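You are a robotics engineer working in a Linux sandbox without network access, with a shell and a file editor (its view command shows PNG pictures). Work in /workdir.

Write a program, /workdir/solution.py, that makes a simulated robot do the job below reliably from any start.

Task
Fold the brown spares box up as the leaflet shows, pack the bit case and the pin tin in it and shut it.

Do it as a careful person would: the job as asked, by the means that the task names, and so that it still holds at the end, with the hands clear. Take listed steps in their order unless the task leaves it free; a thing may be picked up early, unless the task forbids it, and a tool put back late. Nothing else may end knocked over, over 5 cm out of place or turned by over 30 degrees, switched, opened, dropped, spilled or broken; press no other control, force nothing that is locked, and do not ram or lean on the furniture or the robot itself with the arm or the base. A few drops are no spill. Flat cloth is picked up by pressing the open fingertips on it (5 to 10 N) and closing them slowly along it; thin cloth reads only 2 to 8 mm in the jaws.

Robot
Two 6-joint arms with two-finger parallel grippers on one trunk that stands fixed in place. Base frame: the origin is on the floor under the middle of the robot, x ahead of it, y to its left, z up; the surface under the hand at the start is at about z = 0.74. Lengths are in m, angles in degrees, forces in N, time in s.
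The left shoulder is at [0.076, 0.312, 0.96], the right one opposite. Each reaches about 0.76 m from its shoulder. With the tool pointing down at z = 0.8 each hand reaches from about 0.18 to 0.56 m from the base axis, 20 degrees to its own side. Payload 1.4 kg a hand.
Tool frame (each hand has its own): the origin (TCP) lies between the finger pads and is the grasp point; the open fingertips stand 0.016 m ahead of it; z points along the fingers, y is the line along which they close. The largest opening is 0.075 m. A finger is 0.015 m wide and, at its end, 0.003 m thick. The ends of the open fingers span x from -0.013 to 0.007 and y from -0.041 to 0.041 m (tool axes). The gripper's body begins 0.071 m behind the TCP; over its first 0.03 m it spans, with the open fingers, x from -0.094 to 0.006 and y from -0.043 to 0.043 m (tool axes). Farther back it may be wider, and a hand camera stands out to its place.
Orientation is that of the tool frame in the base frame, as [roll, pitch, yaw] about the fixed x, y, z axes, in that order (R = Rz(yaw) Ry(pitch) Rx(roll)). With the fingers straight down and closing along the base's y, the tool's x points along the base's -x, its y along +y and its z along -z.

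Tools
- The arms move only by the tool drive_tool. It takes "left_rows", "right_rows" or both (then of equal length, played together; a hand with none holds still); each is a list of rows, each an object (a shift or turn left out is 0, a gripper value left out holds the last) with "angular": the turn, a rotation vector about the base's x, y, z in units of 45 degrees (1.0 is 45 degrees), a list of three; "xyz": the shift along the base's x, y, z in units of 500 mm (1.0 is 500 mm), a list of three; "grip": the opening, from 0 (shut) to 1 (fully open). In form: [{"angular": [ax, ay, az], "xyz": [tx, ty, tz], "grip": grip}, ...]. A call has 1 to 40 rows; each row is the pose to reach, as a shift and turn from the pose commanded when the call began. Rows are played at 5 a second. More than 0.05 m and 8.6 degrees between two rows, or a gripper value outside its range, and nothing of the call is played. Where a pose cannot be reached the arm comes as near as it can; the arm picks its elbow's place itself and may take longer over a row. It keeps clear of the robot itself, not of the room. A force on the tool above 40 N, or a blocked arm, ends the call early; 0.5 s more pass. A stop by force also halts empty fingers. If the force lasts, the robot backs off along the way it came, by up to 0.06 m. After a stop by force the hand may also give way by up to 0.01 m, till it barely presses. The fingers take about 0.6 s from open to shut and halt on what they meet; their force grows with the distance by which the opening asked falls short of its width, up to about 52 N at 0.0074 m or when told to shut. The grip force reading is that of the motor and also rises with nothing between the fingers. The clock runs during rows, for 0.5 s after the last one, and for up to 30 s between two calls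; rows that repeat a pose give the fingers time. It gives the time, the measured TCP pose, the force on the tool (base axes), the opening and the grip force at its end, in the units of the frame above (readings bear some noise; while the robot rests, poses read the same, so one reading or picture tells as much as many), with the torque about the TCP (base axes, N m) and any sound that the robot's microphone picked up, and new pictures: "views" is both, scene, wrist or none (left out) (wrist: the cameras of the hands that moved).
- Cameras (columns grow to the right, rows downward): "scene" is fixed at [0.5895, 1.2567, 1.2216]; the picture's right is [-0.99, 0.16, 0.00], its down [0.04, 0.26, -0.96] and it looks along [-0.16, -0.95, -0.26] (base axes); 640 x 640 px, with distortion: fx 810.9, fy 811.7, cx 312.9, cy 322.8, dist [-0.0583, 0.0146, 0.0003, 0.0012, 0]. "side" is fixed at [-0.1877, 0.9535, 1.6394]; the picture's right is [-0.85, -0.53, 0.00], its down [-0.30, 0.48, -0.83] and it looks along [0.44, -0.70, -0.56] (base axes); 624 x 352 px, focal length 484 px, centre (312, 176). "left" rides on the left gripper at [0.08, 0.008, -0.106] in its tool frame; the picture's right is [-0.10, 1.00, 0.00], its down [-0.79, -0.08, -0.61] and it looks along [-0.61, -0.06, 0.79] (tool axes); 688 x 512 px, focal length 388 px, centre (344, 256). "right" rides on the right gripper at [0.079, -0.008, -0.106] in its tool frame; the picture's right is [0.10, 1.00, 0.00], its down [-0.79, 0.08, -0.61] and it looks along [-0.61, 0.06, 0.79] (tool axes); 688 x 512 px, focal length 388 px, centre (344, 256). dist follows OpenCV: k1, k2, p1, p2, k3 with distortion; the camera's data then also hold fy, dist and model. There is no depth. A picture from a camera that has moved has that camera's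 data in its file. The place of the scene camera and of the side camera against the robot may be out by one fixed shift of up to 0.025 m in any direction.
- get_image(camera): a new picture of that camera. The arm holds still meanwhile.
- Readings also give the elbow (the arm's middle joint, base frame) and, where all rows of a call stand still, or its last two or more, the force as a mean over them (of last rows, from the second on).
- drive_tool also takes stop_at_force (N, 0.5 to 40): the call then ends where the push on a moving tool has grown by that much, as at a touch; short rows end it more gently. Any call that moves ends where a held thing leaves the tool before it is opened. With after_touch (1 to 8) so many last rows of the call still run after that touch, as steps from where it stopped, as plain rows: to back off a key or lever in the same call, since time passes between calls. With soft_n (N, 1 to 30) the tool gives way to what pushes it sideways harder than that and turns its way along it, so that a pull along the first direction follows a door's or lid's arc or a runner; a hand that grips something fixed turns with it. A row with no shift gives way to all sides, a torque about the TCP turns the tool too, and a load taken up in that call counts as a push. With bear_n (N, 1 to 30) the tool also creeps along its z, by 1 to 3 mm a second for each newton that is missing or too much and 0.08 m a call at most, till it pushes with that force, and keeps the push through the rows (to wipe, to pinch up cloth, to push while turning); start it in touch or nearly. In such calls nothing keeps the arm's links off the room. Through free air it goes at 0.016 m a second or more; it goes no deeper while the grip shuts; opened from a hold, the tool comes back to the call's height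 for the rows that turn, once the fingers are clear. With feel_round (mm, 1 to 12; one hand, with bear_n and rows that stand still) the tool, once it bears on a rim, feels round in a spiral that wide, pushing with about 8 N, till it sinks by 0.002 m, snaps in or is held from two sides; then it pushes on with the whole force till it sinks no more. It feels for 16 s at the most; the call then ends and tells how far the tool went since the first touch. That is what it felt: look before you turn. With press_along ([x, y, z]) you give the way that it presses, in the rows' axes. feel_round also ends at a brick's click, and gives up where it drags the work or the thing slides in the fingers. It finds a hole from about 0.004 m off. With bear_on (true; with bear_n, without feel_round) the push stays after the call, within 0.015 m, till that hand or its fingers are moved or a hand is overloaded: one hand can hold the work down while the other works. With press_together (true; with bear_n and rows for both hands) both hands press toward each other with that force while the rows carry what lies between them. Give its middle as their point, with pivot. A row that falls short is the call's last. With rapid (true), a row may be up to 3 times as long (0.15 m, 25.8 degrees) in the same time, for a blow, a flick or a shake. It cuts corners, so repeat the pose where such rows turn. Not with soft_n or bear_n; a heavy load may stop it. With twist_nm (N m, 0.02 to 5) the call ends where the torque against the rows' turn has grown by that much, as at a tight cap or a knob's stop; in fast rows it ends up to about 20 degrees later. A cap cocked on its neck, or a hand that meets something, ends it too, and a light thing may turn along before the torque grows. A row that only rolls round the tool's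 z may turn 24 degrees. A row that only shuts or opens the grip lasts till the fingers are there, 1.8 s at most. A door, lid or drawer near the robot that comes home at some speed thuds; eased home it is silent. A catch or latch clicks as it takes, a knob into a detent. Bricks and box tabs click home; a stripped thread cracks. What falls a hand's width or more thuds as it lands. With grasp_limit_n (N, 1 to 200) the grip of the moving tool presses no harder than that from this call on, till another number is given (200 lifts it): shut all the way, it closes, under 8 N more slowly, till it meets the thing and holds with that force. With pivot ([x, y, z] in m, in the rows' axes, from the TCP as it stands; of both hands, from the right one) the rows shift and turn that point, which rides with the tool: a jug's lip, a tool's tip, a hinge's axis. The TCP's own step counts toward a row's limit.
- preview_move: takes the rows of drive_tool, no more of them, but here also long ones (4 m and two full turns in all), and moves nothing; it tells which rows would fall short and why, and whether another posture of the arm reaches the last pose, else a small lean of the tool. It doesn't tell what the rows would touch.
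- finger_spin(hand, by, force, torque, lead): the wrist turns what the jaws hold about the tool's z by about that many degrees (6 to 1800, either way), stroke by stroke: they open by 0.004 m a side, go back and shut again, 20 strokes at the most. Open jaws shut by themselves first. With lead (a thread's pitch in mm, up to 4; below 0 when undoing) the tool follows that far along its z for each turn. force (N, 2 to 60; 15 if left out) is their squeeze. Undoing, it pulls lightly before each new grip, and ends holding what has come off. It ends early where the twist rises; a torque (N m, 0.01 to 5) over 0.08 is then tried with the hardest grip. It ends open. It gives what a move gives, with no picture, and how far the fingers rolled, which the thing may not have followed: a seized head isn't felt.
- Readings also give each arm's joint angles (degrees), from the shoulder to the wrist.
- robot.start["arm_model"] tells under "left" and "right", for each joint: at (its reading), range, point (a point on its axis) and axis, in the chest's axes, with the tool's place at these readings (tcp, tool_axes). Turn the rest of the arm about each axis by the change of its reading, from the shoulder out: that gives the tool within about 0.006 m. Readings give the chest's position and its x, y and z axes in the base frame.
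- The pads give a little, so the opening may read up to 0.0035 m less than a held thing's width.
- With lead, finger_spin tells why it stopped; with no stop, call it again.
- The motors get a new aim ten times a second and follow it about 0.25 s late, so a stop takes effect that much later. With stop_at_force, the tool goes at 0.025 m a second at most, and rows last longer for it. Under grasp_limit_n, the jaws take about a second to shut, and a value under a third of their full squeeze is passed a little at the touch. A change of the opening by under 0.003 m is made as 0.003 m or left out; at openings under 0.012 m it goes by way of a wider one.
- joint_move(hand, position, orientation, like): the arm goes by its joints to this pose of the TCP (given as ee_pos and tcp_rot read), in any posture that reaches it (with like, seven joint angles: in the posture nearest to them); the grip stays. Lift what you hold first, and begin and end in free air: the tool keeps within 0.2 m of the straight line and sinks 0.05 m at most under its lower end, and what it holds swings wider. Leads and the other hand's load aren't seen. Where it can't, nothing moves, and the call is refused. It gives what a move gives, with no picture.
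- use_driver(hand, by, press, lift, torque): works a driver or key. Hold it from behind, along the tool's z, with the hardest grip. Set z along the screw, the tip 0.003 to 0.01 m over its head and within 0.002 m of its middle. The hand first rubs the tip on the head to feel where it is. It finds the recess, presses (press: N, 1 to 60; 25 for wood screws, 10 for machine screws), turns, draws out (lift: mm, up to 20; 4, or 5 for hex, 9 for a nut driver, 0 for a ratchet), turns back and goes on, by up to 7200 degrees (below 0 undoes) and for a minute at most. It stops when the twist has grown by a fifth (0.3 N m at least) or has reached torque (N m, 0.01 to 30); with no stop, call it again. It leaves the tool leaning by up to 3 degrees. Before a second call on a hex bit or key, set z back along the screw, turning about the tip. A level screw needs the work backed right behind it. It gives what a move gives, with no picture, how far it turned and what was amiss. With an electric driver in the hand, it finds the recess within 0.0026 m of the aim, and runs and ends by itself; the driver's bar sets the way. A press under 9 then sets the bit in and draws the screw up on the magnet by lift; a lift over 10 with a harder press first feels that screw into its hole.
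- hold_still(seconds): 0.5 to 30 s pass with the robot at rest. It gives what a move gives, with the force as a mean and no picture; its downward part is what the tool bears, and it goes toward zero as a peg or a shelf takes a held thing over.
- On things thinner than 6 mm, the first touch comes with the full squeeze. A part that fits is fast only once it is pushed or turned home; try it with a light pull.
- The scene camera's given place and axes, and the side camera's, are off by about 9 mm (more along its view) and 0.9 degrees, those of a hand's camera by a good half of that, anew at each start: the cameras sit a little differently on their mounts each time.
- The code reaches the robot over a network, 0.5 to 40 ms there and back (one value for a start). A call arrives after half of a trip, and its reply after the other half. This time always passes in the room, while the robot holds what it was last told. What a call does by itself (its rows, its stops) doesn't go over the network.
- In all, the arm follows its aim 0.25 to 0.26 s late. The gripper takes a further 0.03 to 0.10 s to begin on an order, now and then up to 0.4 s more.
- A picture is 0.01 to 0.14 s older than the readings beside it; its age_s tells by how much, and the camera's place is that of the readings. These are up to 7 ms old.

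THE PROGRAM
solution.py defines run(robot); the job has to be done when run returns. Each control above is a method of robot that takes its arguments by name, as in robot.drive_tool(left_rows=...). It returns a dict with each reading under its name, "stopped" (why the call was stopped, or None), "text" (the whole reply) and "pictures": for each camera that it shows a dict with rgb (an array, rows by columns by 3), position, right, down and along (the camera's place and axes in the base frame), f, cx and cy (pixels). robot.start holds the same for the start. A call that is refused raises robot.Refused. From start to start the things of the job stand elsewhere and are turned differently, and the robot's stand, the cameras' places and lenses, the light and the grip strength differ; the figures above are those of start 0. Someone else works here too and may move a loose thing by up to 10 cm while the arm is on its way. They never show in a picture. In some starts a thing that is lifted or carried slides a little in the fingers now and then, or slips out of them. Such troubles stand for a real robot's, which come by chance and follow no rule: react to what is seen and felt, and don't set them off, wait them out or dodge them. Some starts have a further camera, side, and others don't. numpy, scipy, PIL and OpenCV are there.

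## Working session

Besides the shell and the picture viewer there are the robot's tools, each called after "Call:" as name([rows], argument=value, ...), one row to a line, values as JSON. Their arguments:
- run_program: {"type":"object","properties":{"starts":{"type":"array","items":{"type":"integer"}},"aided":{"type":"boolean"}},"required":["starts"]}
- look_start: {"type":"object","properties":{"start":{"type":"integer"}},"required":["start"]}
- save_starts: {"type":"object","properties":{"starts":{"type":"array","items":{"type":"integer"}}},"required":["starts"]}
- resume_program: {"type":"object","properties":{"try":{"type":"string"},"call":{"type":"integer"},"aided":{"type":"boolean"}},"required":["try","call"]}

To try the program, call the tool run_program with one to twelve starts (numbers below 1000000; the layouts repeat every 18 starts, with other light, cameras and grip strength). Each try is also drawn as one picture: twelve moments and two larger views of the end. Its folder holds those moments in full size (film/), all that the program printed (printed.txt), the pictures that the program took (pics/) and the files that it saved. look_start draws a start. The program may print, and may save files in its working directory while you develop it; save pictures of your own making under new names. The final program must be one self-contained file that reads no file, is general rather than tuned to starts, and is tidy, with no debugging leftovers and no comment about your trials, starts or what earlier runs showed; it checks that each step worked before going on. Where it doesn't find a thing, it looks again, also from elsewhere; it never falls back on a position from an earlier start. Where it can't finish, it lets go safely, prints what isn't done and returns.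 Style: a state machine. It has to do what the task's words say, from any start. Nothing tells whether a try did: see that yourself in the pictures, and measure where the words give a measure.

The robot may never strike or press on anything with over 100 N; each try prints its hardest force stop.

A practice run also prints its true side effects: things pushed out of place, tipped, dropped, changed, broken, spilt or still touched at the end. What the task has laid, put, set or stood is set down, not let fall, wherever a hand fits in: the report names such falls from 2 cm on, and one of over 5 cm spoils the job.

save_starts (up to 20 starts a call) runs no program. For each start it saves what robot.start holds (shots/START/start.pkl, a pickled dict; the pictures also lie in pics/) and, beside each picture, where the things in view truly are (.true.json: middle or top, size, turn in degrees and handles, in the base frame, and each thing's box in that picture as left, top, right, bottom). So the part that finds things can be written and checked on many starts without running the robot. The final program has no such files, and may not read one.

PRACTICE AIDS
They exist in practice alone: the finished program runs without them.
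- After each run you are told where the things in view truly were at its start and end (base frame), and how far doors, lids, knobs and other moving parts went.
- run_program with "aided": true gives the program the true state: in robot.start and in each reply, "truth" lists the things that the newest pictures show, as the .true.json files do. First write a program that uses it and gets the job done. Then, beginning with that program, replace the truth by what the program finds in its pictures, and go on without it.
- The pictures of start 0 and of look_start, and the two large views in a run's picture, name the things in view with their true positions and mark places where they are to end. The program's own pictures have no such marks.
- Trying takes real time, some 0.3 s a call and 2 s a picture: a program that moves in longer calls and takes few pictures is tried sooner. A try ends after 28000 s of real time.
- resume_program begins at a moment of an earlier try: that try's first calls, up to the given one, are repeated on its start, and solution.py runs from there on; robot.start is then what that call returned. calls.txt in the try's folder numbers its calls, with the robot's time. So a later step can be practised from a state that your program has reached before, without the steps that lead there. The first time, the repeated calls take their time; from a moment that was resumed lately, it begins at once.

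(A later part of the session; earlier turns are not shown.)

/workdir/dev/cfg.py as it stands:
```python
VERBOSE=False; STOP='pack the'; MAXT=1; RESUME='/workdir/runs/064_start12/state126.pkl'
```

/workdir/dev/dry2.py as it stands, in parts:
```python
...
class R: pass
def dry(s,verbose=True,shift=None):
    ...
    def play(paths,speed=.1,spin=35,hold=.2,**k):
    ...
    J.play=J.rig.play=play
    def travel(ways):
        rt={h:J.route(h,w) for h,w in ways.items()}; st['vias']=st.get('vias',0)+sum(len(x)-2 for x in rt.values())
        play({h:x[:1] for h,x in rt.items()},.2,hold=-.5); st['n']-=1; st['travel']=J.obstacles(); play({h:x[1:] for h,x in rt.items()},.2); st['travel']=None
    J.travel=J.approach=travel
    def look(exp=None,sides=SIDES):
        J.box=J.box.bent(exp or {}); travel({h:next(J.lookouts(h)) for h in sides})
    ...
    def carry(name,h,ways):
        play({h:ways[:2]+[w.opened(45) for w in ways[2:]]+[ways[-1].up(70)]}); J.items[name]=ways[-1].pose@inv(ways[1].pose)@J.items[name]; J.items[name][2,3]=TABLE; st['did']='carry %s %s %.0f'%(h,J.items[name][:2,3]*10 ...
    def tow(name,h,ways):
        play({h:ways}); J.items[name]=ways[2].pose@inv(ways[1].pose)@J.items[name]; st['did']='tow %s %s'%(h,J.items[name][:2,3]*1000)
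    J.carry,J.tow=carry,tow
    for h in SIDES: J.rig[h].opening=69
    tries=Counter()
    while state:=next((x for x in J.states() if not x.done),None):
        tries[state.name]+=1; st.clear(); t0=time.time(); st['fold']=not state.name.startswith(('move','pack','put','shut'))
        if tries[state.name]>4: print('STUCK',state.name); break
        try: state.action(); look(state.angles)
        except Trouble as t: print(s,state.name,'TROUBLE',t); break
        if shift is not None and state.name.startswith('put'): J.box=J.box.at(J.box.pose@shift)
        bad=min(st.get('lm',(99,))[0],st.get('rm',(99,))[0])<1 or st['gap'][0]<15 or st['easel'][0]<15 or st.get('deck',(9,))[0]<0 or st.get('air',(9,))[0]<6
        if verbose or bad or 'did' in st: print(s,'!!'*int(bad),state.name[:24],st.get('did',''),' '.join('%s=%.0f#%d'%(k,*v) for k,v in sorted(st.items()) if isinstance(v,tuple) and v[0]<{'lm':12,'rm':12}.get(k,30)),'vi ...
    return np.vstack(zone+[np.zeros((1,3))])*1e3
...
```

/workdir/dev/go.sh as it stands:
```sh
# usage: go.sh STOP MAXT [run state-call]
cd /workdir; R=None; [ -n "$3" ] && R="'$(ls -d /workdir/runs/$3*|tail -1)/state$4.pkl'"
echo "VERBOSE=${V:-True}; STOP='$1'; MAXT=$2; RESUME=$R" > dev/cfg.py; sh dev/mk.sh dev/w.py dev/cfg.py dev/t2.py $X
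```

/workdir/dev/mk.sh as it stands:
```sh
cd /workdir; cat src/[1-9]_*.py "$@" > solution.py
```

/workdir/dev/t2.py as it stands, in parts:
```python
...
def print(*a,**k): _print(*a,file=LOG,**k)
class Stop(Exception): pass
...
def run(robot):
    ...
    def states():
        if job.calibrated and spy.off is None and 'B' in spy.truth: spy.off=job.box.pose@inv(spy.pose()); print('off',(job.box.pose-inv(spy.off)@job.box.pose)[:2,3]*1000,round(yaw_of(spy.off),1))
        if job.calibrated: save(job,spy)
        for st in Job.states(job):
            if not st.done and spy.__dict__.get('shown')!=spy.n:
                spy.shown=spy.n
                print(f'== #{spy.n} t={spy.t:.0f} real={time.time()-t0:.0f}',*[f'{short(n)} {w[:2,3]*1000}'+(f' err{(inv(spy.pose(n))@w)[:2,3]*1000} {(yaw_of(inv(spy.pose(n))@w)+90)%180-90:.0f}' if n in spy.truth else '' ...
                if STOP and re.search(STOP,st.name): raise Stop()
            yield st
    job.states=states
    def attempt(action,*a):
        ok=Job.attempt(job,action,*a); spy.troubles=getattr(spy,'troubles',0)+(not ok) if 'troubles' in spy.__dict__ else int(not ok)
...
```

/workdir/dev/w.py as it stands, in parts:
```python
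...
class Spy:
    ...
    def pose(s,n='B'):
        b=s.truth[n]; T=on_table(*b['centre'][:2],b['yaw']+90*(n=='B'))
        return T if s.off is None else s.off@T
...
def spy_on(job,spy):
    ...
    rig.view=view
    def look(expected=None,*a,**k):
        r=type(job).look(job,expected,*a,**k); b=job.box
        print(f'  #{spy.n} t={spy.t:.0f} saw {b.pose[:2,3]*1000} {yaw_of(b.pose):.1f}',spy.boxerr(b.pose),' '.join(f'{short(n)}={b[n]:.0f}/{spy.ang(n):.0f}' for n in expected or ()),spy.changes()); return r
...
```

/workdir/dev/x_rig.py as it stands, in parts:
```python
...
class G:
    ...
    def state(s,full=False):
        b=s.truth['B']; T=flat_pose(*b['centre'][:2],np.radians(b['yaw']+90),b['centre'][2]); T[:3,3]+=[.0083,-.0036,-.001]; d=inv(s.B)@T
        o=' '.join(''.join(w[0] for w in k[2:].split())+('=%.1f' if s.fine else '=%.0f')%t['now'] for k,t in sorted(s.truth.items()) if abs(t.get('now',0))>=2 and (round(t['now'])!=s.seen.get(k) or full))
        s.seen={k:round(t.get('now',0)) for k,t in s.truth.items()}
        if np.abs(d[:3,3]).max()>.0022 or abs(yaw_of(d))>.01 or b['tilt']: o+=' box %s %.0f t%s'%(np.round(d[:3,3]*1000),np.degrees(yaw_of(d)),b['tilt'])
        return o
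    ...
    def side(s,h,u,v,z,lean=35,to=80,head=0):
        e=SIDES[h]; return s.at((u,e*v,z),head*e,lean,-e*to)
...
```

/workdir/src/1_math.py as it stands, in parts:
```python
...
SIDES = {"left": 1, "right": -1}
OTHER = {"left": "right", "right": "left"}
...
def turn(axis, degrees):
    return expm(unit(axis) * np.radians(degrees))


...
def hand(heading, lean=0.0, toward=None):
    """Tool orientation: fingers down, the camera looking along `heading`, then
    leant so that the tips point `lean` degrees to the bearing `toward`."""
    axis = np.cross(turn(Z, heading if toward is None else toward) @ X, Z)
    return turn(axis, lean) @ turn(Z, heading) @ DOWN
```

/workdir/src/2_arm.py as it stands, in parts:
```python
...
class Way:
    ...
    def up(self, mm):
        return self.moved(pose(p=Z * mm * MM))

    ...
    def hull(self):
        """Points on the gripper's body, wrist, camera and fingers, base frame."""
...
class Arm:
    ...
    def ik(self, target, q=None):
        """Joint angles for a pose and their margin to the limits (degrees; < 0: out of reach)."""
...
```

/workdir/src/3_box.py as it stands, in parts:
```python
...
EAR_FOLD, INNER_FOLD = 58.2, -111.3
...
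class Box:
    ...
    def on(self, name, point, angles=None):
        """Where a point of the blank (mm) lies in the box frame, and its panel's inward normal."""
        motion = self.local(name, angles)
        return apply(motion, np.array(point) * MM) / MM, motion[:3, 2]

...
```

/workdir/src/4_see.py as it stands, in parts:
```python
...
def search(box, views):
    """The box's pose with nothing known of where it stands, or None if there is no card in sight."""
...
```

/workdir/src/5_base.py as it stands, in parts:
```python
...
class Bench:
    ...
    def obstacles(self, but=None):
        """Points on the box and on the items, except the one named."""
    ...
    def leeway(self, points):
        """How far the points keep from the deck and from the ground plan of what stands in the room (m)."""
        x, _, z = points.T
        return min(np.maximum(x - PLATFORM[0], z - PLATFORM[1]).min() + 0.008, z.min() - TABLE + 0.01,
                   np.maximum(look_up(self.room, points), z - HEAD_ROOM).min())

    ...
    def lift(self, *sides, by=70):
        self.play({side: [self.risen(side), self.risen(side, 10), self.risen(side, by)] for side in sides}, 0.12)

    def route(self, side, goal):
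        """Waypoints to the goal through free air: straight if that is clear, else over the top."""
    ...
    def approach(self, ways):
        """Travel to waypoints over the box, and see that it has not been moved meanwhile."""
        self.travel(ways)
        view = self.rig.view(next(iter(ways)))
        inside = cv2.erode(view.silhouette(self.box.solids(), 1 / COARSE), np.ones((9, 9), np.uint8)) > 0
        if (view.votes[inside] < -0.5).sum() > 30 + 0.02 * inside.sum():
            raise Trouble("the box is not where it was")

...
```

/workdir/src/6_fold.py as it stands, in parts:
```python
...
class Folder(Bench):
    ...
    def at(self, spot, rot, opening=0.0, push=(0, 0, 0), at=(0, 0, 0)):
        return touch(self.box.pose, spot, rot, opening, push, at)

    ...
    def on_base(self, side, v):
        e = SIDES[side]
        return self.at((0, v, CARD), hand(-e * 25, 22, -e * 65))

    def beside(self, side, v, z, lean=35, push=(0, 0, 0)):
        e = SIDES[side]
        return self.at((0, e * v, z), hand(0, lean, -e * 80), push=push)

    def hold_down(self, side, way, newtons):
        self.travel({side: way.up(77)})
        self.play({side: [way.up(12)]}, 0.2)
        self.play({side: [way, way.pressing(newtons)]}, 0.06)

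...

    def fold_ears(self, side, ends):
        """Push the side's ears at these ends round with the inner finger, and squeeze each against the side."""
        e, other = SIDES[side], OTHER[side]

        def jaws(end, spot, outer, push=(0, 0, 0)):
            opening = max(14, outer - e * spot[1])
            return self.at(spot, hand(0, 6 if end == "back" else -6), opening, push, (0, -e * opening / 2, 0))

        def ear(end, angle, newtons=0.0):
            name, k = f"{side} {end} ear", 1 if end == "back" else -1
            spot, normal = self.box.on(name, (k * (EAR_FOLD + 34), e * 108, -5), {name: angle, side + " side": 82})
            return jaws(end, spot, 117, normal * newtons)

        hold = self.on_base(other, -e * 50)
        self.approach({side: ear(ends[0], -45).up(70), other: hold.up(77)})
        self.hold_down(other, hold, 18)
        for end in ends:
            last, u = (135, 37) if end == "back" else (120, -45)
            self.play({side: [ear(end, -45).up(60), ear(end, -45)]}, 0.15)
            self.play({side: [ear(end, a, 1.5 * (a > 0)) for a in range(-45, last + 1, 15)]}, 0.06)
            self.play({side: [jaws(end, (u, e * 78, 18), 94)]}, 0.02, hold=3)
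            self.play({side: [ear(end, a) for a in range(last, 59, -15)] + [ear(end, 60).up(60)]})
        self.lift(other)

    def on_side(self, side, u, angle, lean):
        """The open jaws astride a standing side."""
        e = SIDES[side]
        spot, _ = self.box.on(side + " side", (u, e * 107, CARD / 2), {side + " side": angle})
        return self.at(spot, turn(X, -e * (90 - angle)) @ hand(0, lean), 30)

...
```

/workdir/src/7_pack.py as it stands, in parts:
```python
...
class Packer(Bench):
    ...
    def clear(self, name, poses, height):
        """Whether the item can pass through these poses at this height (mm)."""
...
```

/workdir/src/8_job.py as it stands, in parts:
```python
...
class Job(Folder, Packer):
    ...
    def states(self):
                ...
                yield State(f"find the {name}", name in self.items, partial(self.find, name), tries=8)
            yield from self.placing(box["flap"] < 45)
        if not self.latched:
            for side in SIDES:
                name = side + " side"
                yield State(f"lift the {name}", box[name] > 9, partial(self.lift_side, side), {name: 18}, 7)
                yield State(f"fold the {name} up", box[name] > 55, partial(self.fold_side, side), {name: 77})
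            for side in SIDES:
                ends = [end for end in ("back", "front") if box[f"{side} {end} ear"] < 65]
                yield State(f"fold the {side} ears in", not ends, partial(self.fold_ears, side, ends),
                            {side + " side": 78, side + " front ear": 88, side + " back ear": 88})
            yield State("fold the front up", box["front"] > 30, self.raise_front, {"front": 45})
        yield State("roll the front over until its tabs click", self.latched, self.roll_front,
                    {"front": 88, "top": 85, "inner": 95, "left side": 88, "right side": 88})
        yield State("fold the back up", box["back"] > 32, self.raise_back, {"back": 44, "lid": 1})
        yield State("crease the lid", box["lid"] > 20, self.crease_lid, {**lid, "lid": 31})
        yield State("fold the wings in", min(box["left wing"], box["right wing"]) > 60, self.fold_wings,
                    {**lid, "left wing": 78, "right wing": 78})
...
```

```bash
cd /workdir; cat $(ls -d runs/*|tail -1)/log.txt | cut -c1-170
```

```text
== #126 t=218 real=0 bc [ 459.  -150.8] err[ 0.4 -4.9] -1 pt [345.6 370.2] err[-1.4  1.6] -0
fold the left ears in
  #131 r [ -3.2 -52.8   1.3] F[ 0  0 18] w0.0/42  box[-1 -1 -0]
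  #133 l [66.7 85.5 24.7] F[4 4 2] w51.5/0 lbe=11 ls=105 box[-2 -1 -0]
  #134 lbe=-1 box[-2 -1 -0]
  #135 ls=77 box[-1 -2 -0]
  #137 l [-72.8  83.4  24.3] F[-4  3  2] w56.9/0 lfe=6 ls=112 box[-1 -2 -0]
  #138 lfe=1 ls=105 box[-1 -2 -0]
  #139 ls=77 box[-1 -2 -0]
   refine 427 1.0
  #143 t=257 saw [375.   77.3] -3.7 box[-1 -0 0] ls=79/77 lfe=0/1 lbe=-0/-0 
== #143 t=257 real=52 bc [ 459.2 -151.8] err[-0.1 -4.1] -1 pt [345.6 370.2] err[-1.4  1.6] -0
fold the left ears in
  #148 r [ -3.1 -52.1   1.6] F[ 0  1 18] w0.0/38  box[-1 -0 0]
  #150 l [71.8 84.8 25.8] F[6 2 0] w51.9/0 bw=-2 lbe=13 ls=105 box[-1 -0 0]
  #151 bw=0 lbe=-1 box[-2 -0 0]
  #152 lbe=2 ls=77 box[-1 -0 0]
  #154 l [-72.6  83.1  24.6] F[-5  3  2] w56.9/0 lfe=6 ls=111 box[-2 -1 0]
  #155 lfe=1 ls=104 box[-2 -1 0]
  #156 lbe=-0 ls=77 box[-2 -1 0]
   refine 443 1.0
  #160 t=296 saw [374.   76.4] -3.3 box[-1 -0 -0] ls=78/77 lfe=0/1 lbe=-1/-0 
== #160 t=296 real=107 bc [ 458.5 -152.6] err[ 0.2 -3.1] -1 pt [345.6 370.2] err[-1.4  1.6] -0
fold the left ears in
  #165 r [ -4.9 -52.4   1.4] F[ 0 -2 20] w0.0/42  box[-1 -0 -0]
  #167 l [68.2 84.9 25. ] F[6 4 1] w51.1/0 bw=-2 lbe=12 ls=106 box[-1 -0 -0]
  #168 bw=0 lbe=-1 ls=108 box[-1 -0 1]
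  #169 lbe=1 ls=77 box[-1 -0 -0]
  #171 l [-72.5  83.8  24.5] F[-4  2  1] w56.9/0 lfe=6 ls=111 box[-1 -1 -0]
  #172 lfe=1 ls=104 box[-1 -1 -0]
  #173 ls=78 box[-1 -1 -0]
   refine 438 1.0
  #177 t=334 saw [374.1  75.7] -3.2 box[-1 0 -0] ls=78/78 lfe=2/1 lbe=-1/-0 
== #177 t=334 real=156 bc [ 458.8 -152.4] err[ 0.  -3.4] -0 pt [345.6 370.2] err[-1.4  1.6] -0
fold the left ears in
  #182 r [ -4.2 -53.1   1.5] F[ 0  0 18] w0.0/39  box[-1 0 -0]
  #184 l [65.9 85.7 25.5] F[5 3 2] w51.1/0 bw=-2 lbe=12 ls=105 box[-1 -1 -0]
  #185 bw=0 lbe=-1 box[-1 -1 -0]
  #186 ls=78 box[-0 -1 -0]
  #188 l [-72.6  83.3  25. ] F[-4  3  2] w56.9/0 lfe=6 ls=111 box[-1 -2 -0]
  #189 lfe=1 ls=105 box[-1 -2 -0]
  #190 ls=78 box[-1 -2 -0]
   refine 431 1.0
  #194 t=373 saw [373.9  74.4] -3.3 box[-1 -0 -0] ls=80/78 lfe=2/1 lbe=-1/-0 
== #194 t=373 real=215 bc [ 458.8 -152.4] err[-0.1 -3.4] -1 pt [345.6 370.2] err[-1.4  1.6] -0
== #195 t=379 real=220 bc [ 458.8 -152.4] err[-0.1 -3.4] -1 pt [345.6 370.2] err[-1.4  1.6] -0
Not done: fold the left ears in; fold the right ears in; fold the front up; roll the front over until its tabs click; fold the back up; crease the lid; fold the wings in;
```

```bash
cd /workdir; python3 - <<'E'
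p='src/6_fold.py'; s=open(p).read()
old=s[s.index('    def fold_ears'):s.index('    def on_side')]
new='''    def on_ear(self, side, end, angle):
        """The spot low on an ear's outside where a fingertip pushes it, and the push's direction."""
        name, k = f"{side} {end} ear", 1 if end == "back" else -1
        return self.box.on(name, (k * (EAR_FOLD + 36), SIDES[side] * 108, -6), {name: angle, side + " side": 79})

    def fold_front_ear(self, side):
        e = SIDES[side]

        def ear(angle, newtons=0.0):
            (spot, normal), s = self.on_ear(side, "front", angle), np.clip(angle / 135, 0, 1)
            return self.at(spot, hand(-e * (110 + 15 * s), 30 - 18 * s, -e * (105 - 60 * s)), push=normal * newtons)

        self.play({side: [self.at((-60, e * 150, 110), hand(-e * 70, 20, -e * 90)), ear(-35).up(60), ear(-35)]}, 0.15)
        self.play({side: [ear(a, 3 * (a > 0)) for a in (*range(-35, 136, 12), 138)]}, 0.07, hold=3)
        self.play({side: [ear(a) for a in range(135, 44, -15)] + [ear(45).up(60)]}, 0.12)

    def fold_back_ear(self, side):
        """Push the ear round with the inner finger, squeeze it against the side, and right the side."""
        e = SIDES[side]

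        def jaws(spot, roll, opening, push=(0, 0, 0)):
            return self.at(spot, turn(X, -e * roll) @ hand(0, -12), opening, push, (0, -e * opening / 2, 0))

        def ear(angle, newtons=0.0):
            spot, normal = self.on_ear(side, "back", angle)
            return jaws(spot, np.interp(angle, (0, 70), (30, 0)),
                        np.interp(angle, (30, 75), (14, 117 - e * spot[1])), normal * newtons)

        self.play({side: [ear(-25).up(60), ear(-25)]}, 0.15)
        self.play({side: [ear(a, 1.8 * (a > 0)) for a in range(-25, 136, 10)]}, 0.06)
        self.play({side: [jaws((37, e * 77, 18), 0, 15)]}, 0.02, hold=3)
        self.play({side: [ear(a) for a in range(135, 74, -15)] + [ear(75).up(60)]})

    def fold_ears(self, side, ends):
        e, other = SIDES[side], OTHER[side]
        hold = self.on_base(other, -e * 50)
        self.approach({side: self.beside(side, 150, 110, 15), other: hold.up(77)})
        self.hold_down(other, hold, 18)
        for end in ends:
            (self.fold_front_ear if end == "front" else self.fold_back_ear)(side)
        self.lift(other)

'''
s=s.replace(old,new)
open(p,'w').write(s)
p='src/8_job.py'; s=open(p).read()
s=s.replace('for end in ("back", "front")','for end in ("front", "back")')
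open(p,'w').write(s)
E
python3 dev/dry2.py v 12 | grep ears
```

```text
12 !! fold the left ears in  lm=-12#13 vias 2 t177 cpu0.3
12 !! fold the right ears in  easel=20#8 rm=-90#9 vias 2 t222 cpu0.4
```

```bash
cd /workdir; python3 - <<'E'
p='src/6_fold.py'; s=open(p).read()
old=s[s.index('        def jaws(spot, roll, opening, push'):s.index('    def fold_ears')]
new='''        def jaws(spot, angle, opening, push=(0, 0, 0)):
            rot = turn(X, -e * np.interp(angle, (40, 85), (28, 0))) @ hand(e * np.interp(angle, (10, 75), (55, 0)), 5, 0)
            return self.at(spot, rot, opening, push, (0, -e * opening / 2, 0))

        def ear(angle, newtons=0.0):
            spot, normal = self.on_ear(side, "back", angle)
            return jaws(spot, angle, np.interp(angle, (45, 80), (0, 117 - e * spot[1])), normal * newtons)

        self.play({side: [ear(-25).up(60), ear(-25)]}, 0.15)
        self.play({side: [ear(a, 2.2 * (a > 0)) for a in range(-25, 76, 10)]}, 0.06, hold=0)
        self.play({side: [ear(a, 2.2) for a in range(85, 136, 10)]}, 0.06, hold=0)
        self.play({side: [jaws((37, e * 77, 18), 135, 15)]}, 0.02, hold=3)
        self.play({side: [ear(a) for a in range(135, 74, -15)] + [ear(75).up(60)]})

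'''
s=s.replace(old,new)
open(p,'w').write(s)
E
python3 dev/dry2.py v 12 | grep ears
```

```text
12  fold the left ears in   vias 0 t178 cpu0.3
12  fold the right ears in   vias 0 t225 cpu0.3
```

```bash
cd /workdir; sed -i 's/^    def look(expected=None,\*a,\*\*k):/    def look(expected=None,*a,**k):\n        spy.looks=spy.__dict__.get("looks",0)+1/' dev/w.py; python3 - <<'E'
p='dev/t2.py'; s=open(p).read()
s=s.replace("if STOP and re.search(STOP,st.name): raise Stop()","""if STOP and re.search(STOP,st.name): raise Stop()
                again=spy.__dict__.get('prev')==st.name and not st.name.startswith(('put','move','pack')); spy.prev=st.name
                spy.troubles=spy.__dict__.get('troubles',0)+again
                if spy.troubles>=MAXT: raise Stop()""")
open(p,'w').write(s)
E
V=False sh dev/go.sh 'pack the' 1 064 126
```

```text
(no output)
```

Call:
resume_program(try="064_start12", call=126, aided=true)

```text
start 12: the program ran to its end; ended at 316 s after 34 calls; force stops 0; side effects: none; picture: runs/074_start12/film.png
truly, at the start (base frame, m): brown spares box middle [0.295, 0.058, 0.741], turned -96.0 degrees; bit case middle [0.466, -0.145, 0.749], turned 157.0 degrees; brown spares box inside top [0.297, 0.058, 0.743], turned -96.0 degrees; pin tin middle [0.35, 0.321, 0.749], turned 86.0 degrees; box leaflet middle [0.427, -0.424, 0.873], turned -83.0 degrees; brown spares box left side middle [0.307, 0.17, 0.741], turned to 0.0 degrees (shut 90.0, open 0.0); brown spares box left back ear middle [0.389, 0.162, 0.741], turned to 0.0 degrees (shut 90.0, open 0.0); brown spares box left front ear middle [0.222, 0.179, 0.741], turned to -0.0 degrees (shut 90.0, open 0.0); brown spares box left lid wing middle [0.469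, 0.143, 0.741], turned to 0.0 degrees (shut 90.0, open 0.0); brown spares box back wall middle [0.378, 0.049, 0.741], turned to -0.0 degrees (shut 90.0, open 0.0); brown spares box front wall middle [0.212, 0.066, 0.741], turned to -0.0 degrees (shut 90.0, open 0.0); brown spares box lid middle [0.456, 0.041, 0.741], turned to -0.0 degrees (shut 90.0, open 0.0); brown spares box wall top middle [0.188, 0.069, 0.741], turned to -0.0 degrees (shut 90.0, open 0.0); brown spares box inner wall middle [0.163, 0.072, 0.741], turned to 0.0 degrees (shut 90.0, open 0.0); brown spares box lid flap middle [0.529, 0.034, 0.741], turned to 0.0 degrees (shut 90.0, open 0.0); brown spares box right side middle [0.284, -0.055, 0.741], turned to 0.0 degrees (shut 90.0, open 0.0)
truly, at the end (base frame, m): brown spares box middle [0.383, 0.089, 0.741], turned -88.0 degrees; bit case middle [0.466, -0.145, 0.749], turned 157.0 degrees; brown spares box inside top [0.385, 0.089, 0.743], turned -88.0 degrees; pin tin middle [0.341, 0.376, 0.749], turned 15.0 degrees; brown spares box right side middle [0.387, -0.01, 0.762], turned to 68.5 degrees (shut 90.0, open 0.0); brown spares box left side middle [0.379, 0.187, 0.762], turned to 72.8 degrees (shut 90.0, open 0.0); brown spares box left front ear middle [0.32, 0.159, 0.77], turned to 86.4 degrees (shut 90.0, open 0.0); brown spares box right front ear middle [0.305, 0.0, 0.767], turned to 30.7 degrees (shut 90.0, open 0.0); brown spares box right back ear middle [0.442, 0.015, 0.77], turned to 95.7 degrees (shut 90.0, open 0.0); brown spares box left back ear middle [0.437, 0.166, 0.769], turned to 92.2 degrees (shut 90.0, open 0.0); brown spares box front wall middle [0.3, 0.086, 0.742], turned to 0.1 degrees (shut 90.0, open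 0.0); brown spares box wall top middle [0.275, 0.085, 0.742], turned to 0.2 degrees (shut 90.0, open 0.0); brown spares box back wall middle [0.466, 0.093, 0.741], turned to 0.0 degrees (shut 90.0, open 0.0); brown spares box inner wall middle [0.251, 0.084, 0.742], turned to 0.0 degrees (shut 90.0, open 0.0); brown spares box right lid wing middle [0.551, -0.006, 0.742], turned to 0.1 degrees (shut 90.0, open 0.0); brown spares box left lid wing middle [0.543, 0.199, 0.742], turned to 0.0 degrees (shut 90.0, open 0.0)
truly, parts that move: brown spares box left side turns from 90 (shut) to 0 (open) degrees: 0 at the start, 0 to 85.2 on the way, 72.8 at the end; brown spares box left back ear turns from 90 (shut) to 0 (open) degrees: 0 at the start, -1.3 to 163.5 on the way, 92.2 at the end; brown spares box left front ear turns from 90 (shut) to 0 (open) degrees: -0 at the start, -1.3 to 153.3 on the way, 86.4 at the end; brown spares box left lid wing turns from 90 (shut) to 0 (open) degrees: 0 at the start, 0 to 0 on the way, 0 at the end; brown spares box back wall turns from 90 (shut) to 0 (open) degrees: -0 at the start, -0 to 0.1 on the way, 0 at the end; brown spares box front wall turns from 90 (shut) to 0 (open) degrees: -0 at the start, -0 to 0.1 on the way, 0.1 at the end; brown spares box lid turns from 90 (shut) to 0 (open) degrees: -0 at the start, -0.2 to 0.1 on the way, 0.1 at the end; brown spares box wall top turns from 90 (shut) to 0 (open) degrees: -0 at the start, -0 to 0.2 on the way, 0.2 at the end
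calls 160 real 212 troubles 1 == #160 t=316 real=212 bc [ 457.  -152.2] err[ 1.7 -2.8] -1 pt [345.6 370.2] err[-1.4  1.6] -0
```

```bash
cd /workdir; cat $(ls -d runs/*|tail -1)/log.txt | cut -c1-170
```

```text
== #126 t=218 real=0 bc [ 459.  -150.8] err[ 0.4 -4.9] -1 pt [345.6 370.2] err[-1.4  1.6] -0
fold the left ears in
  #131 r [ -3.  -52.9   1.6] F[ 1  1 18] w0.0/42  box[-1 -1 -0]
  #133 l [-26.8  74.   26.9] F[-1 -1  1] w0.0/42 lfe=153 ls=68 box[-1 -1 -0]
  #134 lfe=86 box[-1 -1 -0]
  #136 l [63.9 57.4 23.3] F[3 0 0] w47.2/0 lbe=97 ls=80 box[-1 -1 -0]
  #137 l [26.4 72.1 19.3] F[1 0 1] w53.0/0 lbe=152 ls=74 box[-1 -1 -0]
  #138 lbe=164 ls=85 box[-1 -1 -0]
  #139 lbe=92 ls=73 box[-1 -1 -0]
   refine 476 1.0
  #143 t=267 saw [373.8  77.2] -3.5 box[0 1 -0] ls=75/73 lfe=87/86 lbe=91/92 
== #143 t=267 real=101 bc [ 456.6 -153.8] err[ 1.3 -1.2] -1 pt [345.6 370.2] err[-1.4  1.6] -0
fold the right ears in
  #148 l [-2.5 51.8  1. ] F[ 1  0 18] w0.0/42  box[0 1 -0]
  #150 r [-50.7 -86.9  25.8] F[-4 -2  4] w0.0/42 rfe=59 rs=92 box[7 4 4]
  #151 rfe=31 rs=76 box[7 4 4]
  #153 r [ 82.8 -66.2  25.8] F[-1 -3  1] w46.8/0 rbe=89 rs=92 box[7 4 4]
  #154 r [ 25.1 -74.4  17.5] F[2 2 0] w53.0/0 rbe=161 rs=75 box[7 4 4]
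  #155 rbe=169 rs=87 box[7 4 4]
  #156 rbe=96 rs=68 box[7 4 4]
   refine 501 1.0
  #160 t=316 saw [381.   81.3] 0.5 box[0 -0 -0] rs=77/68 rfe=35/31 rbe=95/96 
== #160 t=316 real=212 bc [ 457.  -152.2] err[ 1.7 -2.8] -1 pt [345.6 370.2] err[-1.4  1.6] -0
```

```bash
cd /workdir; python3 - <<'E'
p='src/6_fold.py'; s=open(p).read()
old=s[s.index('    def on_ear'):s.index('    def on_side')]
new='''    def on_ear(self, side, end, angle, radius):
        """The spot low on an ear's outside where a fingertip pushes it, and the push's direction."""
        name, k = f"{side} {end} ear", 1 if end == "back" else -1
        return self.box.on(name, (k * (EAR_FOLD + radius), SIDES[side] * 107, -6), {name: angle, side + " side": 82})

    def fold_back_ear(self, side):
        """Push the ear round with the inner finger, and squeeze it against the side."""
        e = SIDES[side]

        def jaws(spot, angle, opening, push=(0, 0, 0)):
            rot = turn(X, -e * np.interp(angle, (40, 85), (31, 0))) @ hand(e * np.interp(angle, (10, 75), (55, 0)), 5, 0)
            return self.at(spot, rot, opening, push, (0, -e * opening / 2, 0))

        def ear(angle, newtons=0.0):
            spot, normal = self.on_ear(side, "back", angle, 36)
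            return jaws(spot, angle, np.interp(angle, (45, 80), (0, 117 - e * spot[1])), normal * newtons)

        self.play({side: [ear(-25).up(60), ear(-25)]}, 0.15)
        self.play({side: [ear(a, 2.2 * (a > 0)) for a in range(-25, 76, 10)]}, 0.06, hold=0)
        self.play({side: [ear(a, 2) for a in range(85, 126, 10)]}, 0.06, hold=0)
        self.play({side: [jaws((37, e * 76, 18), 125, 16)]}, 0.02, hold=3)
        self.play({side: [ear(a) for a in range(120, 74, -15)] + [ear(75).up(60)]})

    def fold_front_ear(self, side):
        e = SIDES[side]

        def ear(angle, newtons=0.0):
            lean, toward, radius = (np.interp(angle, (0, 45, 90, 135), values) for values in
                                    ((38, 32, 22, 12), (100, 58, 28, 35), (42, 42, 39, 36)))
            spot, normal = self.on_ear(side, "front", angle, radius)
            return self.at(spot, hand(-e * (110 + max(0, angle) / 9), lean, -e * toward), push=normal * newtons)

        self.play({side: [self.at((-60, e * 150, 110), hand(-e * 70, 20, -e * 90)), ear(-25).up(60), ear(-25)]}, 0.15)
        self.play({side: [ear(a, 2.6 * (a > 0)) for a in (*range(-25, 136, 12), 138)]}, 0.07, hold=3)
        self.play({side: [ear(a) for a in range(135, 44, -15)] + [ear(45).up(60)]}, 0.12)

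    def fold_ears(self, side, ends):
        """Fold the side's ears at these ends in, and push the side upright again."""
        e, other = SIDES[side], OTHER[side]
        hold = self.on_base(other, -e * 50)
        self.approach({side: self.beside(side, 150, 110, 15), other: hold.up(77)})
        self.hold_down(other, hold, 20)
        for end in ends:
            (self.fold_front_ear if end == "front" else self.fold_back_ear)(side)
        outside = [self.beside(side, 130, 90, 25), self.beside(side, 125, 30, 25)]
        self.play({side: outside + [self.beside(side, 92, 30, 25, (0, -2 * e, 0))]}, 0.12, hold=1.6)
        self.play({side: outside[::-1]}, 0.12)
        self.lift(other)

'''
s=s.replace(old,new)
open(p,'w').write(s)
p='src/8_job.py'; s=open(p).read()
s=s.replace('for end in ("front", "back")','for end in ("back", "front")')
s=s.replace('''not ends, partial(self.fold_ears, side, ends),''','''not ends and box[side + " side"] > 69,
                            partial(self.fold_ears, side, ends),''')
open(p,'w').write(s)
E
python3 dev/dry2.py v 12 14 15 | grep ears;  V=False sh dev/go.sh 'pack the' 1 064 126
```

```text
12 !! fold the left ears in  deck=-2#11 vias 0 t184 cpu0.3
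12 !! fold the right ears in  deck=-2#11 easel=28#10 vias 0 t236 cpu0.3
14 !! fold the left ears in  deck=-2#11 vias 0 t178 cpu0.3
14 !! fold the right ears in  deck=-2#11 vias 0 t230 cpu0.4
15 !! fold the left ears in  deck=-2#11 vias 0 t188 cpu0.3
15 !! fold the right ears in  deck=-2#11 easel=25#5 vias 0 t240 cpu0.3
```

```bash
cd /workdir; sed -i 's/((38, 32, 22, 12), (100, 58, 28, 35), (42, 42, 39, 36))/((38, 31, 20, 12), (100, 66, 32, 35), (42, 41, 39, 36))/' src/6_fold.py; python3 dev/dry2.py v 12 | grep ears;  V=False sh dev/go.sh 'pack the' 1 064 126
```

```text
12  fold the left ears in  deck=2#12 vias 0 t183 cpu0.3
12  fold the right ears in  deck=2#12 easel=28#10 vias 0 t235 cpu0.4
```

Call:
resume_program(try="064_start12", call=126, aided=true)

```text
start 12: the program crashed; ended at 577 s after 158 calls; force stops 0; side effects: none; picture: runs/075_start12/film.png
truly, at the start (base frame, m): brown spares box middle [0.295, 0.058, 0.741], turned -96.0 degrees; bit case middle [0.466, -0.145, 0.749], turned 157.0 degrees; brown spares box inside top [0.297, 0.058, 0.743], turned -96.0 degrees; pin tin middle [0.35, 0.321, 0.749], turned 86.0 degrees; box leaflet middle [0.427, -0.424, 0.873], turned -83.0 degrees; brown spares box left side middle [0.307, 0.17, 0.741], turned to 0.0 degrees (shut 90.0, open 0.0); brown spares box left back ear middle [0.389, 0.162, 0.741], turned to 0.0 degrees (shut 90.0, open 0.0); brown spares box left front ear middle [0.222, 0.179, 0.741], turned to -0.0 degrees (shut 90.0, open 0.0); brown spares box left lid wing middle [0.469, 0.143, 0.741], turned to 0.0 degrees (shut 90.0, open 0.0); brown spares box back wall middle [0.378, 0.049, 0.741], turned to -0.0 degrees (shut 90.0, open 0.0);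 brown spares box front wall middle [0.212, 0.066, 0.741], turned to -0.0 degrees (shut 90.0, open 0.0); brown spares box lid middle [0.456, 0.041, 0.741], turned to -0.0 degrees (shut 90.0, open 0.0); brown spares box wall top middle [0.188, 0.069, 0.741], turned to -0.0 degrees (shut 90.0, open 0.0); brown spares box inner wall middle [0.163, 0.072, 0.741], turned to 0.0 degrees (shut 90.0, open 0.0); brown spares box lid flap middle [0.529, 0.034, 0.741], turned to 0.0 degrees (shut 90.0, open 0.0); brown spares box right side middle [0.284, -0.055, 0.741], turned to 0.0 degrees (shut 90.0, open 0.0)
truly, at the end (base frame, m): brown spares box middle [0.326, 0.091, 0.741], turned -82.0 degrees; bit case middle [0.466, -0.145, 0.749], turned 157.0 degrees; brown spares box inside top [0.328, 0.091, 0.743], turned -82.0 degrees; pin tin middle [0.341, 0.376, 0.749], turned 15.0 degrees; brown spares box left lid wing middle [0.41, 0.193, 0.831], turned to 77.9 degrees (shut 90.0, open 0.0); brown spares box right lid wing middle [0.434, 0.014, 0.831], turned to 77.7 degrees (shut 90.0, open 0.0); brown spares box right side middle [0.338, 0.0, 0.763], turned to 88.5 degrees (shut 90.0, open 0.0); brown spares box left side middle [0.314, 0.182, 0.763], turned to 88.5 degrees (shut 90.0, open 0.0); brown spares box lid flap middle [0.44, 0.106, 0.889], turned to 63.4 degrees (shut 90.0, open 0.0); brown spares box right front ear middle [0.277, 0.019, 0.764], turned to 89.5 degrees (shut 90.0, open 0.0); brown spares box left back ear middle [0.375, 0.166, 0.764], turned to 89.9 degrees (shut 90.0, open 0.0); brown spares box wall top middle [0.268, 0.083, 0.785], turned to 75.7 degrees (shut 90.0, open 0.0); brown spares box left front ear middle [0.26, 0.148, 0.764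], turned to 89.5 degrees (shut 90.0, open 0.0); brown spares box right back ear middle [0.392, 0.032, 0.764], turned to 91.1 degrees (shut 90.0, open 0.0); brown spares box lid middle [0.436, 0.106, 0.824], turned to 32.7 degrees (shut 90.0, open 0.0); brown spares box inner wall middle [0.272, 0.084, 0.765], turned to 103.0 degrees (shut 90.0, open 0.0)
truly, parts that move: brown spares box left side turns from 90 (shut) to 0 (open) degrees: 0 at the start, 0 to 92.1 on the way, 88.5 at the end; brown spares box left back ear turns from 90 (shut) to 0 (open) degrees: 0 at the start, -1.3 to 160.1 on the way, 89.9 at the end; brown spares box left front ear turns from 90 (shut) to 0 (open) degrees: -0 at the start, -1.3 to 149.8 on the way, 89.5 at the end; brown spares box left lid wing turns from 90 (shut) to 0 (open) degrees: 0 at the start, -0.4 to 135.3 on the way, 77.9 at the end; brown spares box back wall turns from 90 (shut) to 0 (open) degrees: -0 at the start, -0.5 to 55.8 on the way, 40.5 at the end; brown spares box front wall turns from 90 (shut) to 0 (open) degrees: -0 at the start, -0 to 92.2 on the way, 89.5 at the end; brown spares box lid turns from 90 (shut) to 0 (open) degrees: -0 at the start, -0.2 to 67.6 on the way, 32.7 at the end; brown spares box wall top turns from 90 (shut) to 0 (open) degrees: -0 at the start, -0 to 83.6 on the way, 75.7 at the end
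Traceback (most recent call last):
  File "solution.py", line 1730, in run
    try: job.run()
         ~~~~~~~^^
  File "solution.py", line 1621, in run
    while state := next((state for state in self.states() if not state.done), None):
                   ~~~~^^^^^^^^^^^^^^^^^^^^^^^^^^^^^^^^^^^^^^^^^^^^^^^^^^^^^^^^^^^^
  File "solution.py", line 1621, in <genexpr>
    while state := next((state for state in self.states() if not state.done), None):
                                            ~~~~~~~~~~~^^
  File "solution.py", line 1715, in states
    for st in Job.states(job):
              ~~~~~~~~~~^^^^^
  File "solution.py", line 1575, in states
    yield from self.placing(box["flap"] < 45)
  File "solution.py", line 1557, in placing
    room = footprint([WORK_ROOM] * folding)
                     ~~~~~~~~~~~~^~~~~~~~~
TypeError: can't multiply sequence by non-int of type 'numpy.bool'
```

```bash
cd /workdir; cat $(ls -d runs/*|tail -1)/log.txt | cut -c1-170
```

```text
== #126 t=218 real=0 bc [ 459.  -150.8] err[ 0.4 -4.9] -1 pt [345.6 370.2] err[-1.4  1.6] -0
fold the left ears in
  #131 r [ -3.  -53.2   1. ] F[ 1  1 19] w0.0/42  box[-1 -1 -0]
  #133 l [60.2 57.  20. ] F[ 1 -1  0] w48.0/0 lbe=102 ls=79 box[-1 -1 -0]
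  #134 l [32.7 66.8 17.8] F[2 0 0] w58.1/0 lbe=143 ls=76 box[-1 -1 -0]
  #135 lbe=160 ls=86 box[-1 -1 -0]
  #136 lbe=90 ls=74 box[-1 -1 -0]
  #138 l [-29.9  71.   24.1] F[-1  0  0] w0.0/42 lfe=150 ls=69 box[-1 -1 -0]
  #139 lfe=84 box[-1 -1 -0]
  #140 l [-0.2 90.4 32.2] F[0 1 1] w0.0/42 ls=92 box[-1 -1 -0]
  #141 ls=77 box[-1 -1 -0]
   refine 466 1.0
  #145 t=271 saw [373.6  77.6] -3.4 box[0 0 -0] ls=78/77 lfe=85/84 lbe=90/90 
== #145 t=271 real=105 bc [ 456.7 -152.8] err[ 1.7 -2.1] -2 pt [345.6 370.2] err[-1.4  1.6] -0
fold the right ears in
  #150 l [-3.8 51.2  0.9] F[ 0  1 21] w0.0/42  box[0 0 -0]
  #152 r [ 62.9 -55.4  23.2] F[-2 -2  1] w47.6/0 rbe=100 box[-1 0 -0]
  #153 r [ 32.2 -69.4  16.5] F[ 2  2 -1] w58.5/0 rbe=145 rs=76 box[-1 0 -0]
  #154 rbe=162 rs=86 box[-1 0 -0]
  #155 rbe=92 rs=75 box[-1 0 -0]
  #157 r [-30.4 -74.7  21.2] F[0 0 1] w0.0/41 rfe=151 rs=71 box[-1 0 -0]
  #158 rfe=85 box[-1 0 -0]
  #159 r [ -1.  -93.5  32.3] F[-1 -4  0] w0.0/42 rs=92 box[-1 0 -0]
  #160 rs=79 box[-1 0 -0]
   refine 489 1.0
  #164 t=325 saw [373.6  78. ] -3.6 box[-1 0 -0] rs=84/79 rfe=88/85 rbe=91/92 
== #164 t=325 real=192 bc [ 457.  -152.4] err[ 1.6 -2.6] -2 pt [345.6 370.2] err[-1.4  1.6] -0
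fold the front up
  #168 rs=84 box[0 1 -0]
  #169 rs=66 box[-1 4 1] t5
  #171 rs=87 box[-1 1 -0] t3
  #172 rs=79 box[-1 1 -0] t3
  #176 r [-18.8 -29.9  -0.6] F[ 0  0 25] w0.0/41 fw=23 box[-1 1 1]
  #177 l [-75.2  80.6  54.3] F[-4  4 -3] w74.9/0 fw=92 lfe=100 ls=79 rfe=99 wt=3 box[0 1 -0]
  #178 fw=50 lfe=84 ls=77 rfe=85 box[0 1 -0]
   refine 443 1.0
  #182 t=366 saw [374.2  78.9] -3.7 box[-0 0 0] front=52/50 
== #182 t=366 real=270 bc [ 456.6 -152.2] err[ 2.  -2.6] -1 pt [345.6 370.2] err[-1.4  1.6] -0
roll the front over until its tabs click
  #186 rs=84 box[-0 3 0]
  #187 r [ 14.  -91.7  15.3] F[ 0 -1 11] w2.0/54 rs=88 box[-0 3 0]
   refine 202 0.99
  #189 t=377 saw [374.   83.4] -3.4 box[0 -1 -0] rs=93/88 front=53/50 
  #192 l [-63.6  36.8  76.4] F[-1  1 -1] w0.0/40 fw=88 iw=2 lfe=89 rfe=89 box[0 -1 -0] t1
  #193 l [-49.5  37.8  81.5] F[-2  1  0] w49.5/0 fw=91 iw=8 lfe=92 rfe=93 wt=9 box[2 -0 -1]
  #194 l [-25.1  38.9  57.1] F[0 0 6] w49.9/1 iw=26 lfe=99 ls=80 rfe=100 wt=47 box[2 -0 -1]
  #195 l [-58.8  37.2  23.8] F[0 0 6] w32.8/1 iw=44 lfe=94 ls=88 rfe=94 wt=84 box[2 -0 -1]
  #196 l [-60.1  36.   21.2] F[2 1 9] w8.6/54 iw=110 lfe=90 rfe=90 wt=70 box[2 -0 -1]
  #200 r [-56.9 -56.4  44.7] F[-1 -1 19] w0.0/41 wt=72 box[2 -0 -0] t1
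  #201 >> None ['heard: click, click']
  #201 l [-63.4  37.2  13.3] F[1 1 0] w13.7/1 iw=98 wt=81 box[1 1 -0]
   refine 412 1.0
  #206 t=411 saw [376.8  85. ] -3.4 box[-1 -1 -0] front=89/89 top=85/81 inner=95/98 ls=91/89 rs=94/89 
== #206 t=411 real=391 bc [ 459.  -150.2] err[ 0.7 -5.4] -1 pt [345.6 370.2] err[-1.4  1.6] -0
put the box in place
  #210 iw=100 box[-4 -0 -0]
  #211 r [-89.8 -60.7  23.2] F[2 1 0] w9.0/32  box[-40 -3 10]
   refine 423 0.92
  #216 t=425 saw [336.2  83.1] 6.2 box[-1 0 0]  
== #216 t=425 real=407 bc [ 456.5 -151.7] err[ 2.3 -3. ] -1 pt [345.6 370.2] err[-1.4  1.6] -0
fold the back up
  #224 l [163.3 107.1  15.7] F[ 1  1 -2] w74.5/0 r [-62.9 -54.2  20. ] F[-1  1 11] w9.4/19 bw=8 llw=4 l=4 box[-4 -1 0] t1
  #225 l [ 48.5 109.8  98.4] F[ 2  1 -1] w74.9/1 llw=8 l=10 box[-7 -0 2] t1
  #226 bw=44 llw=2 box[-7 -0 2]
  #227 wt=78 box[-6 -0 1]
  #229 l=1 box[-6 -0 1]
   refine 281 0.96
  #231 t=460 saw [331.8  81.3] 6.9 box[-2 1 0] back=43/44 lid=1/1 
== #231 t=460 real=459 bc [ 456.3 -152.2] err[ 2.3 -2.5] -1 pt [345.6 370.2] err[-1.4  1.6] -0
crease the lid
  #235 iw=102 box[-4 1 -1]
  #236 r [-71.7 -50.9  22.8] F[0 1 3] w9.0/36  box[-10 0 0] t23
  #239 l=7 box[-10 0 0] t23
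  #240 l [109.2 107.5 104.8] F[-2 -1  4] w2.0/54 r [-64.5 -52.6  20.9] F[ 0  1 11] w9.0/35 bw=56 l=15 box[-4 0 -1]
  #241 l [ 73.2 107.6  98.1] F[-1  0  4] w2.0/54 l=68 box[-4 0 -1]
  #242 l=36 box[-4 0 -1]
  #243 bw=39 box[-4 0 -1]
  #244 l=34 box[-5 1 -1]
   refine 324 0.95
  #248 t=490 saw [328.3  80.2] 6.4 box[-1 1 -0] back=38/40 lid=35/34 
== #248 t=490 real=507 bc [ 457.7 -151.6] err[ 1.3 -3.6] -1 pt [345.6 370.2] err[-1.4  1.6] -0
fold the wings in
  #254 bw=42 llw=-0 l=32 box[-5 3 1] t17
  #256 bw=44 llw=135 l=30 lf=-14 rlw=2 box[-7 -2 2] t17
  #257 llw=61 lf=-1 box[-5 -0 1] t17
  #259 llw=65 lf=-16 rlw=135 box[-6 7 -2] t16
  #260 lf=-5 rlw=81 box[-6 8 -2] t16
  #261 bw=40 llw=86 l=34 box[-3 6 -1] t1
  #262 rlw=78 box[-2 4 -1] t1
  #263 llw=78 box[-2 4 -1]
   refine 302 0.99
  #267 t=542 saw [325.9  84.5] 5.6 box[0 -0 -0] back=40/40 lid=35/34 lw=77/78 rw=79/78 
== #267 t=542 real=607 bc [ 455.8 -153.1] err[ 2.4 -1.5] -2 pt [345.6 370.2] err[-1.4  1.6] -0
fold the flap in
  #272 r [-59.8 -53.5  22.1] F[ 0  0 10] w8.6/36  box[-2 0 1]
  #275 lf=1 box[-2 0 1]
  #277 bw=24 l=30 lf=111 box[-2 0 1]
  #278 bw=40 l=33 lf=63 box[-2 0 1]
  #280 wt=76 box[-2 0 1]
   refine 341 0.99
  #284 t=577 saw [325.7  84.9] 5.6 box[-2 -0 1] back=37/40 lid=37/33 flap=61/63 
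```

```bash
cd /workdir; sed -i 's/footprint(\[WORK_ROOM\] \* folding)/footprint([WORK_ROOM] if folding else [])/' src/8_job.py; cat > /tmp/r.py <<'E'
import sys; sys.argv=['x','q']
src=open('/workdir/dev/dry2.py').read().replace("    def travel(ways):\n","    def travel(ways):\n        global JJ; JJ=J\n        if st.get('name','').startswith('shut'):\n            for h,w in ways.items(): print(h,[(np.round(x.pose[:3,3],3)*1000,round(J.rig[h].ik(x.pose)[1])) for x in J.route(h,w)], J.leeway(w.hull()), J.obstacles().query(w.hull())[0].min())\n").replace("st.clear();","st.clear(); st['name']=state.name;")
exec(src); dry(12,False)
E
python3 /tmp/r.py
```

```text
12  move the pin tin out of  carry left [350. 370.] 14 rm=4#4 vias 4 t43 cpu0.4
12 !! roll the front over unti  air=29#6 deck=-6#7 gap=26#20 vias 0 t317 cpu0.3
12 !! crease the lid  air=22#14 deck=-5#4 vias 0 t388 cpu0.2
12 !! pack the bit case carry right [ 350. -110.] -147 deck=17#3 easel=10#3 vias 0 t482 cpu0.3
12  pack the bit case carry right [339.3  50.3] -173 deck=27#3 vias 0 t497 cpu0.3
12  pack the pin tin carry left [330.5 121.7] 7 deck=17#3 rm=8#4 vias 4 t518 cpu0.4
right [(array([326., -25., 924.]), 30), (array([288.,  18., 864.]), 61)] 0.07202904659774567 0.06056278111092028
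left [(array([326., 198., 924.]), 31), (array([ 449.,  221., 1040.]), 6), (array([449., 221., 858.]), 41)] 0.09805481461324404 0.008272376824539547
right [(array([288.,  18., 858.]), 62), (array([ 288.,   18., 1040.]), 7), (array([ 426.,  -55., 1040.]), -8), (array([479., -19., 858.]), 43)] 0.008333283476531506 0.00827237682453956
right [(array([351.,  -4., 890.]), 52), (array([326., -25., 924.]), 30)] 0.08105584233999252 0.07197860301286035
left [(array([414.,  98., 890.]), 15), (array([326., 198., 924.]), 31)] 0.09393671591291186 0.12340951084808709
right [(array([279.,  66., 890.]), 58), (array([326., -25., 924.]), 30)] 0.08105584233999252 0.12077741584763824
12 !! shut the lid  air=8#5 deck=6#15 easel=15#5 gap=30#19 lm=6#5 rm=-8#5 vias 3 t568 cpu0.7
```

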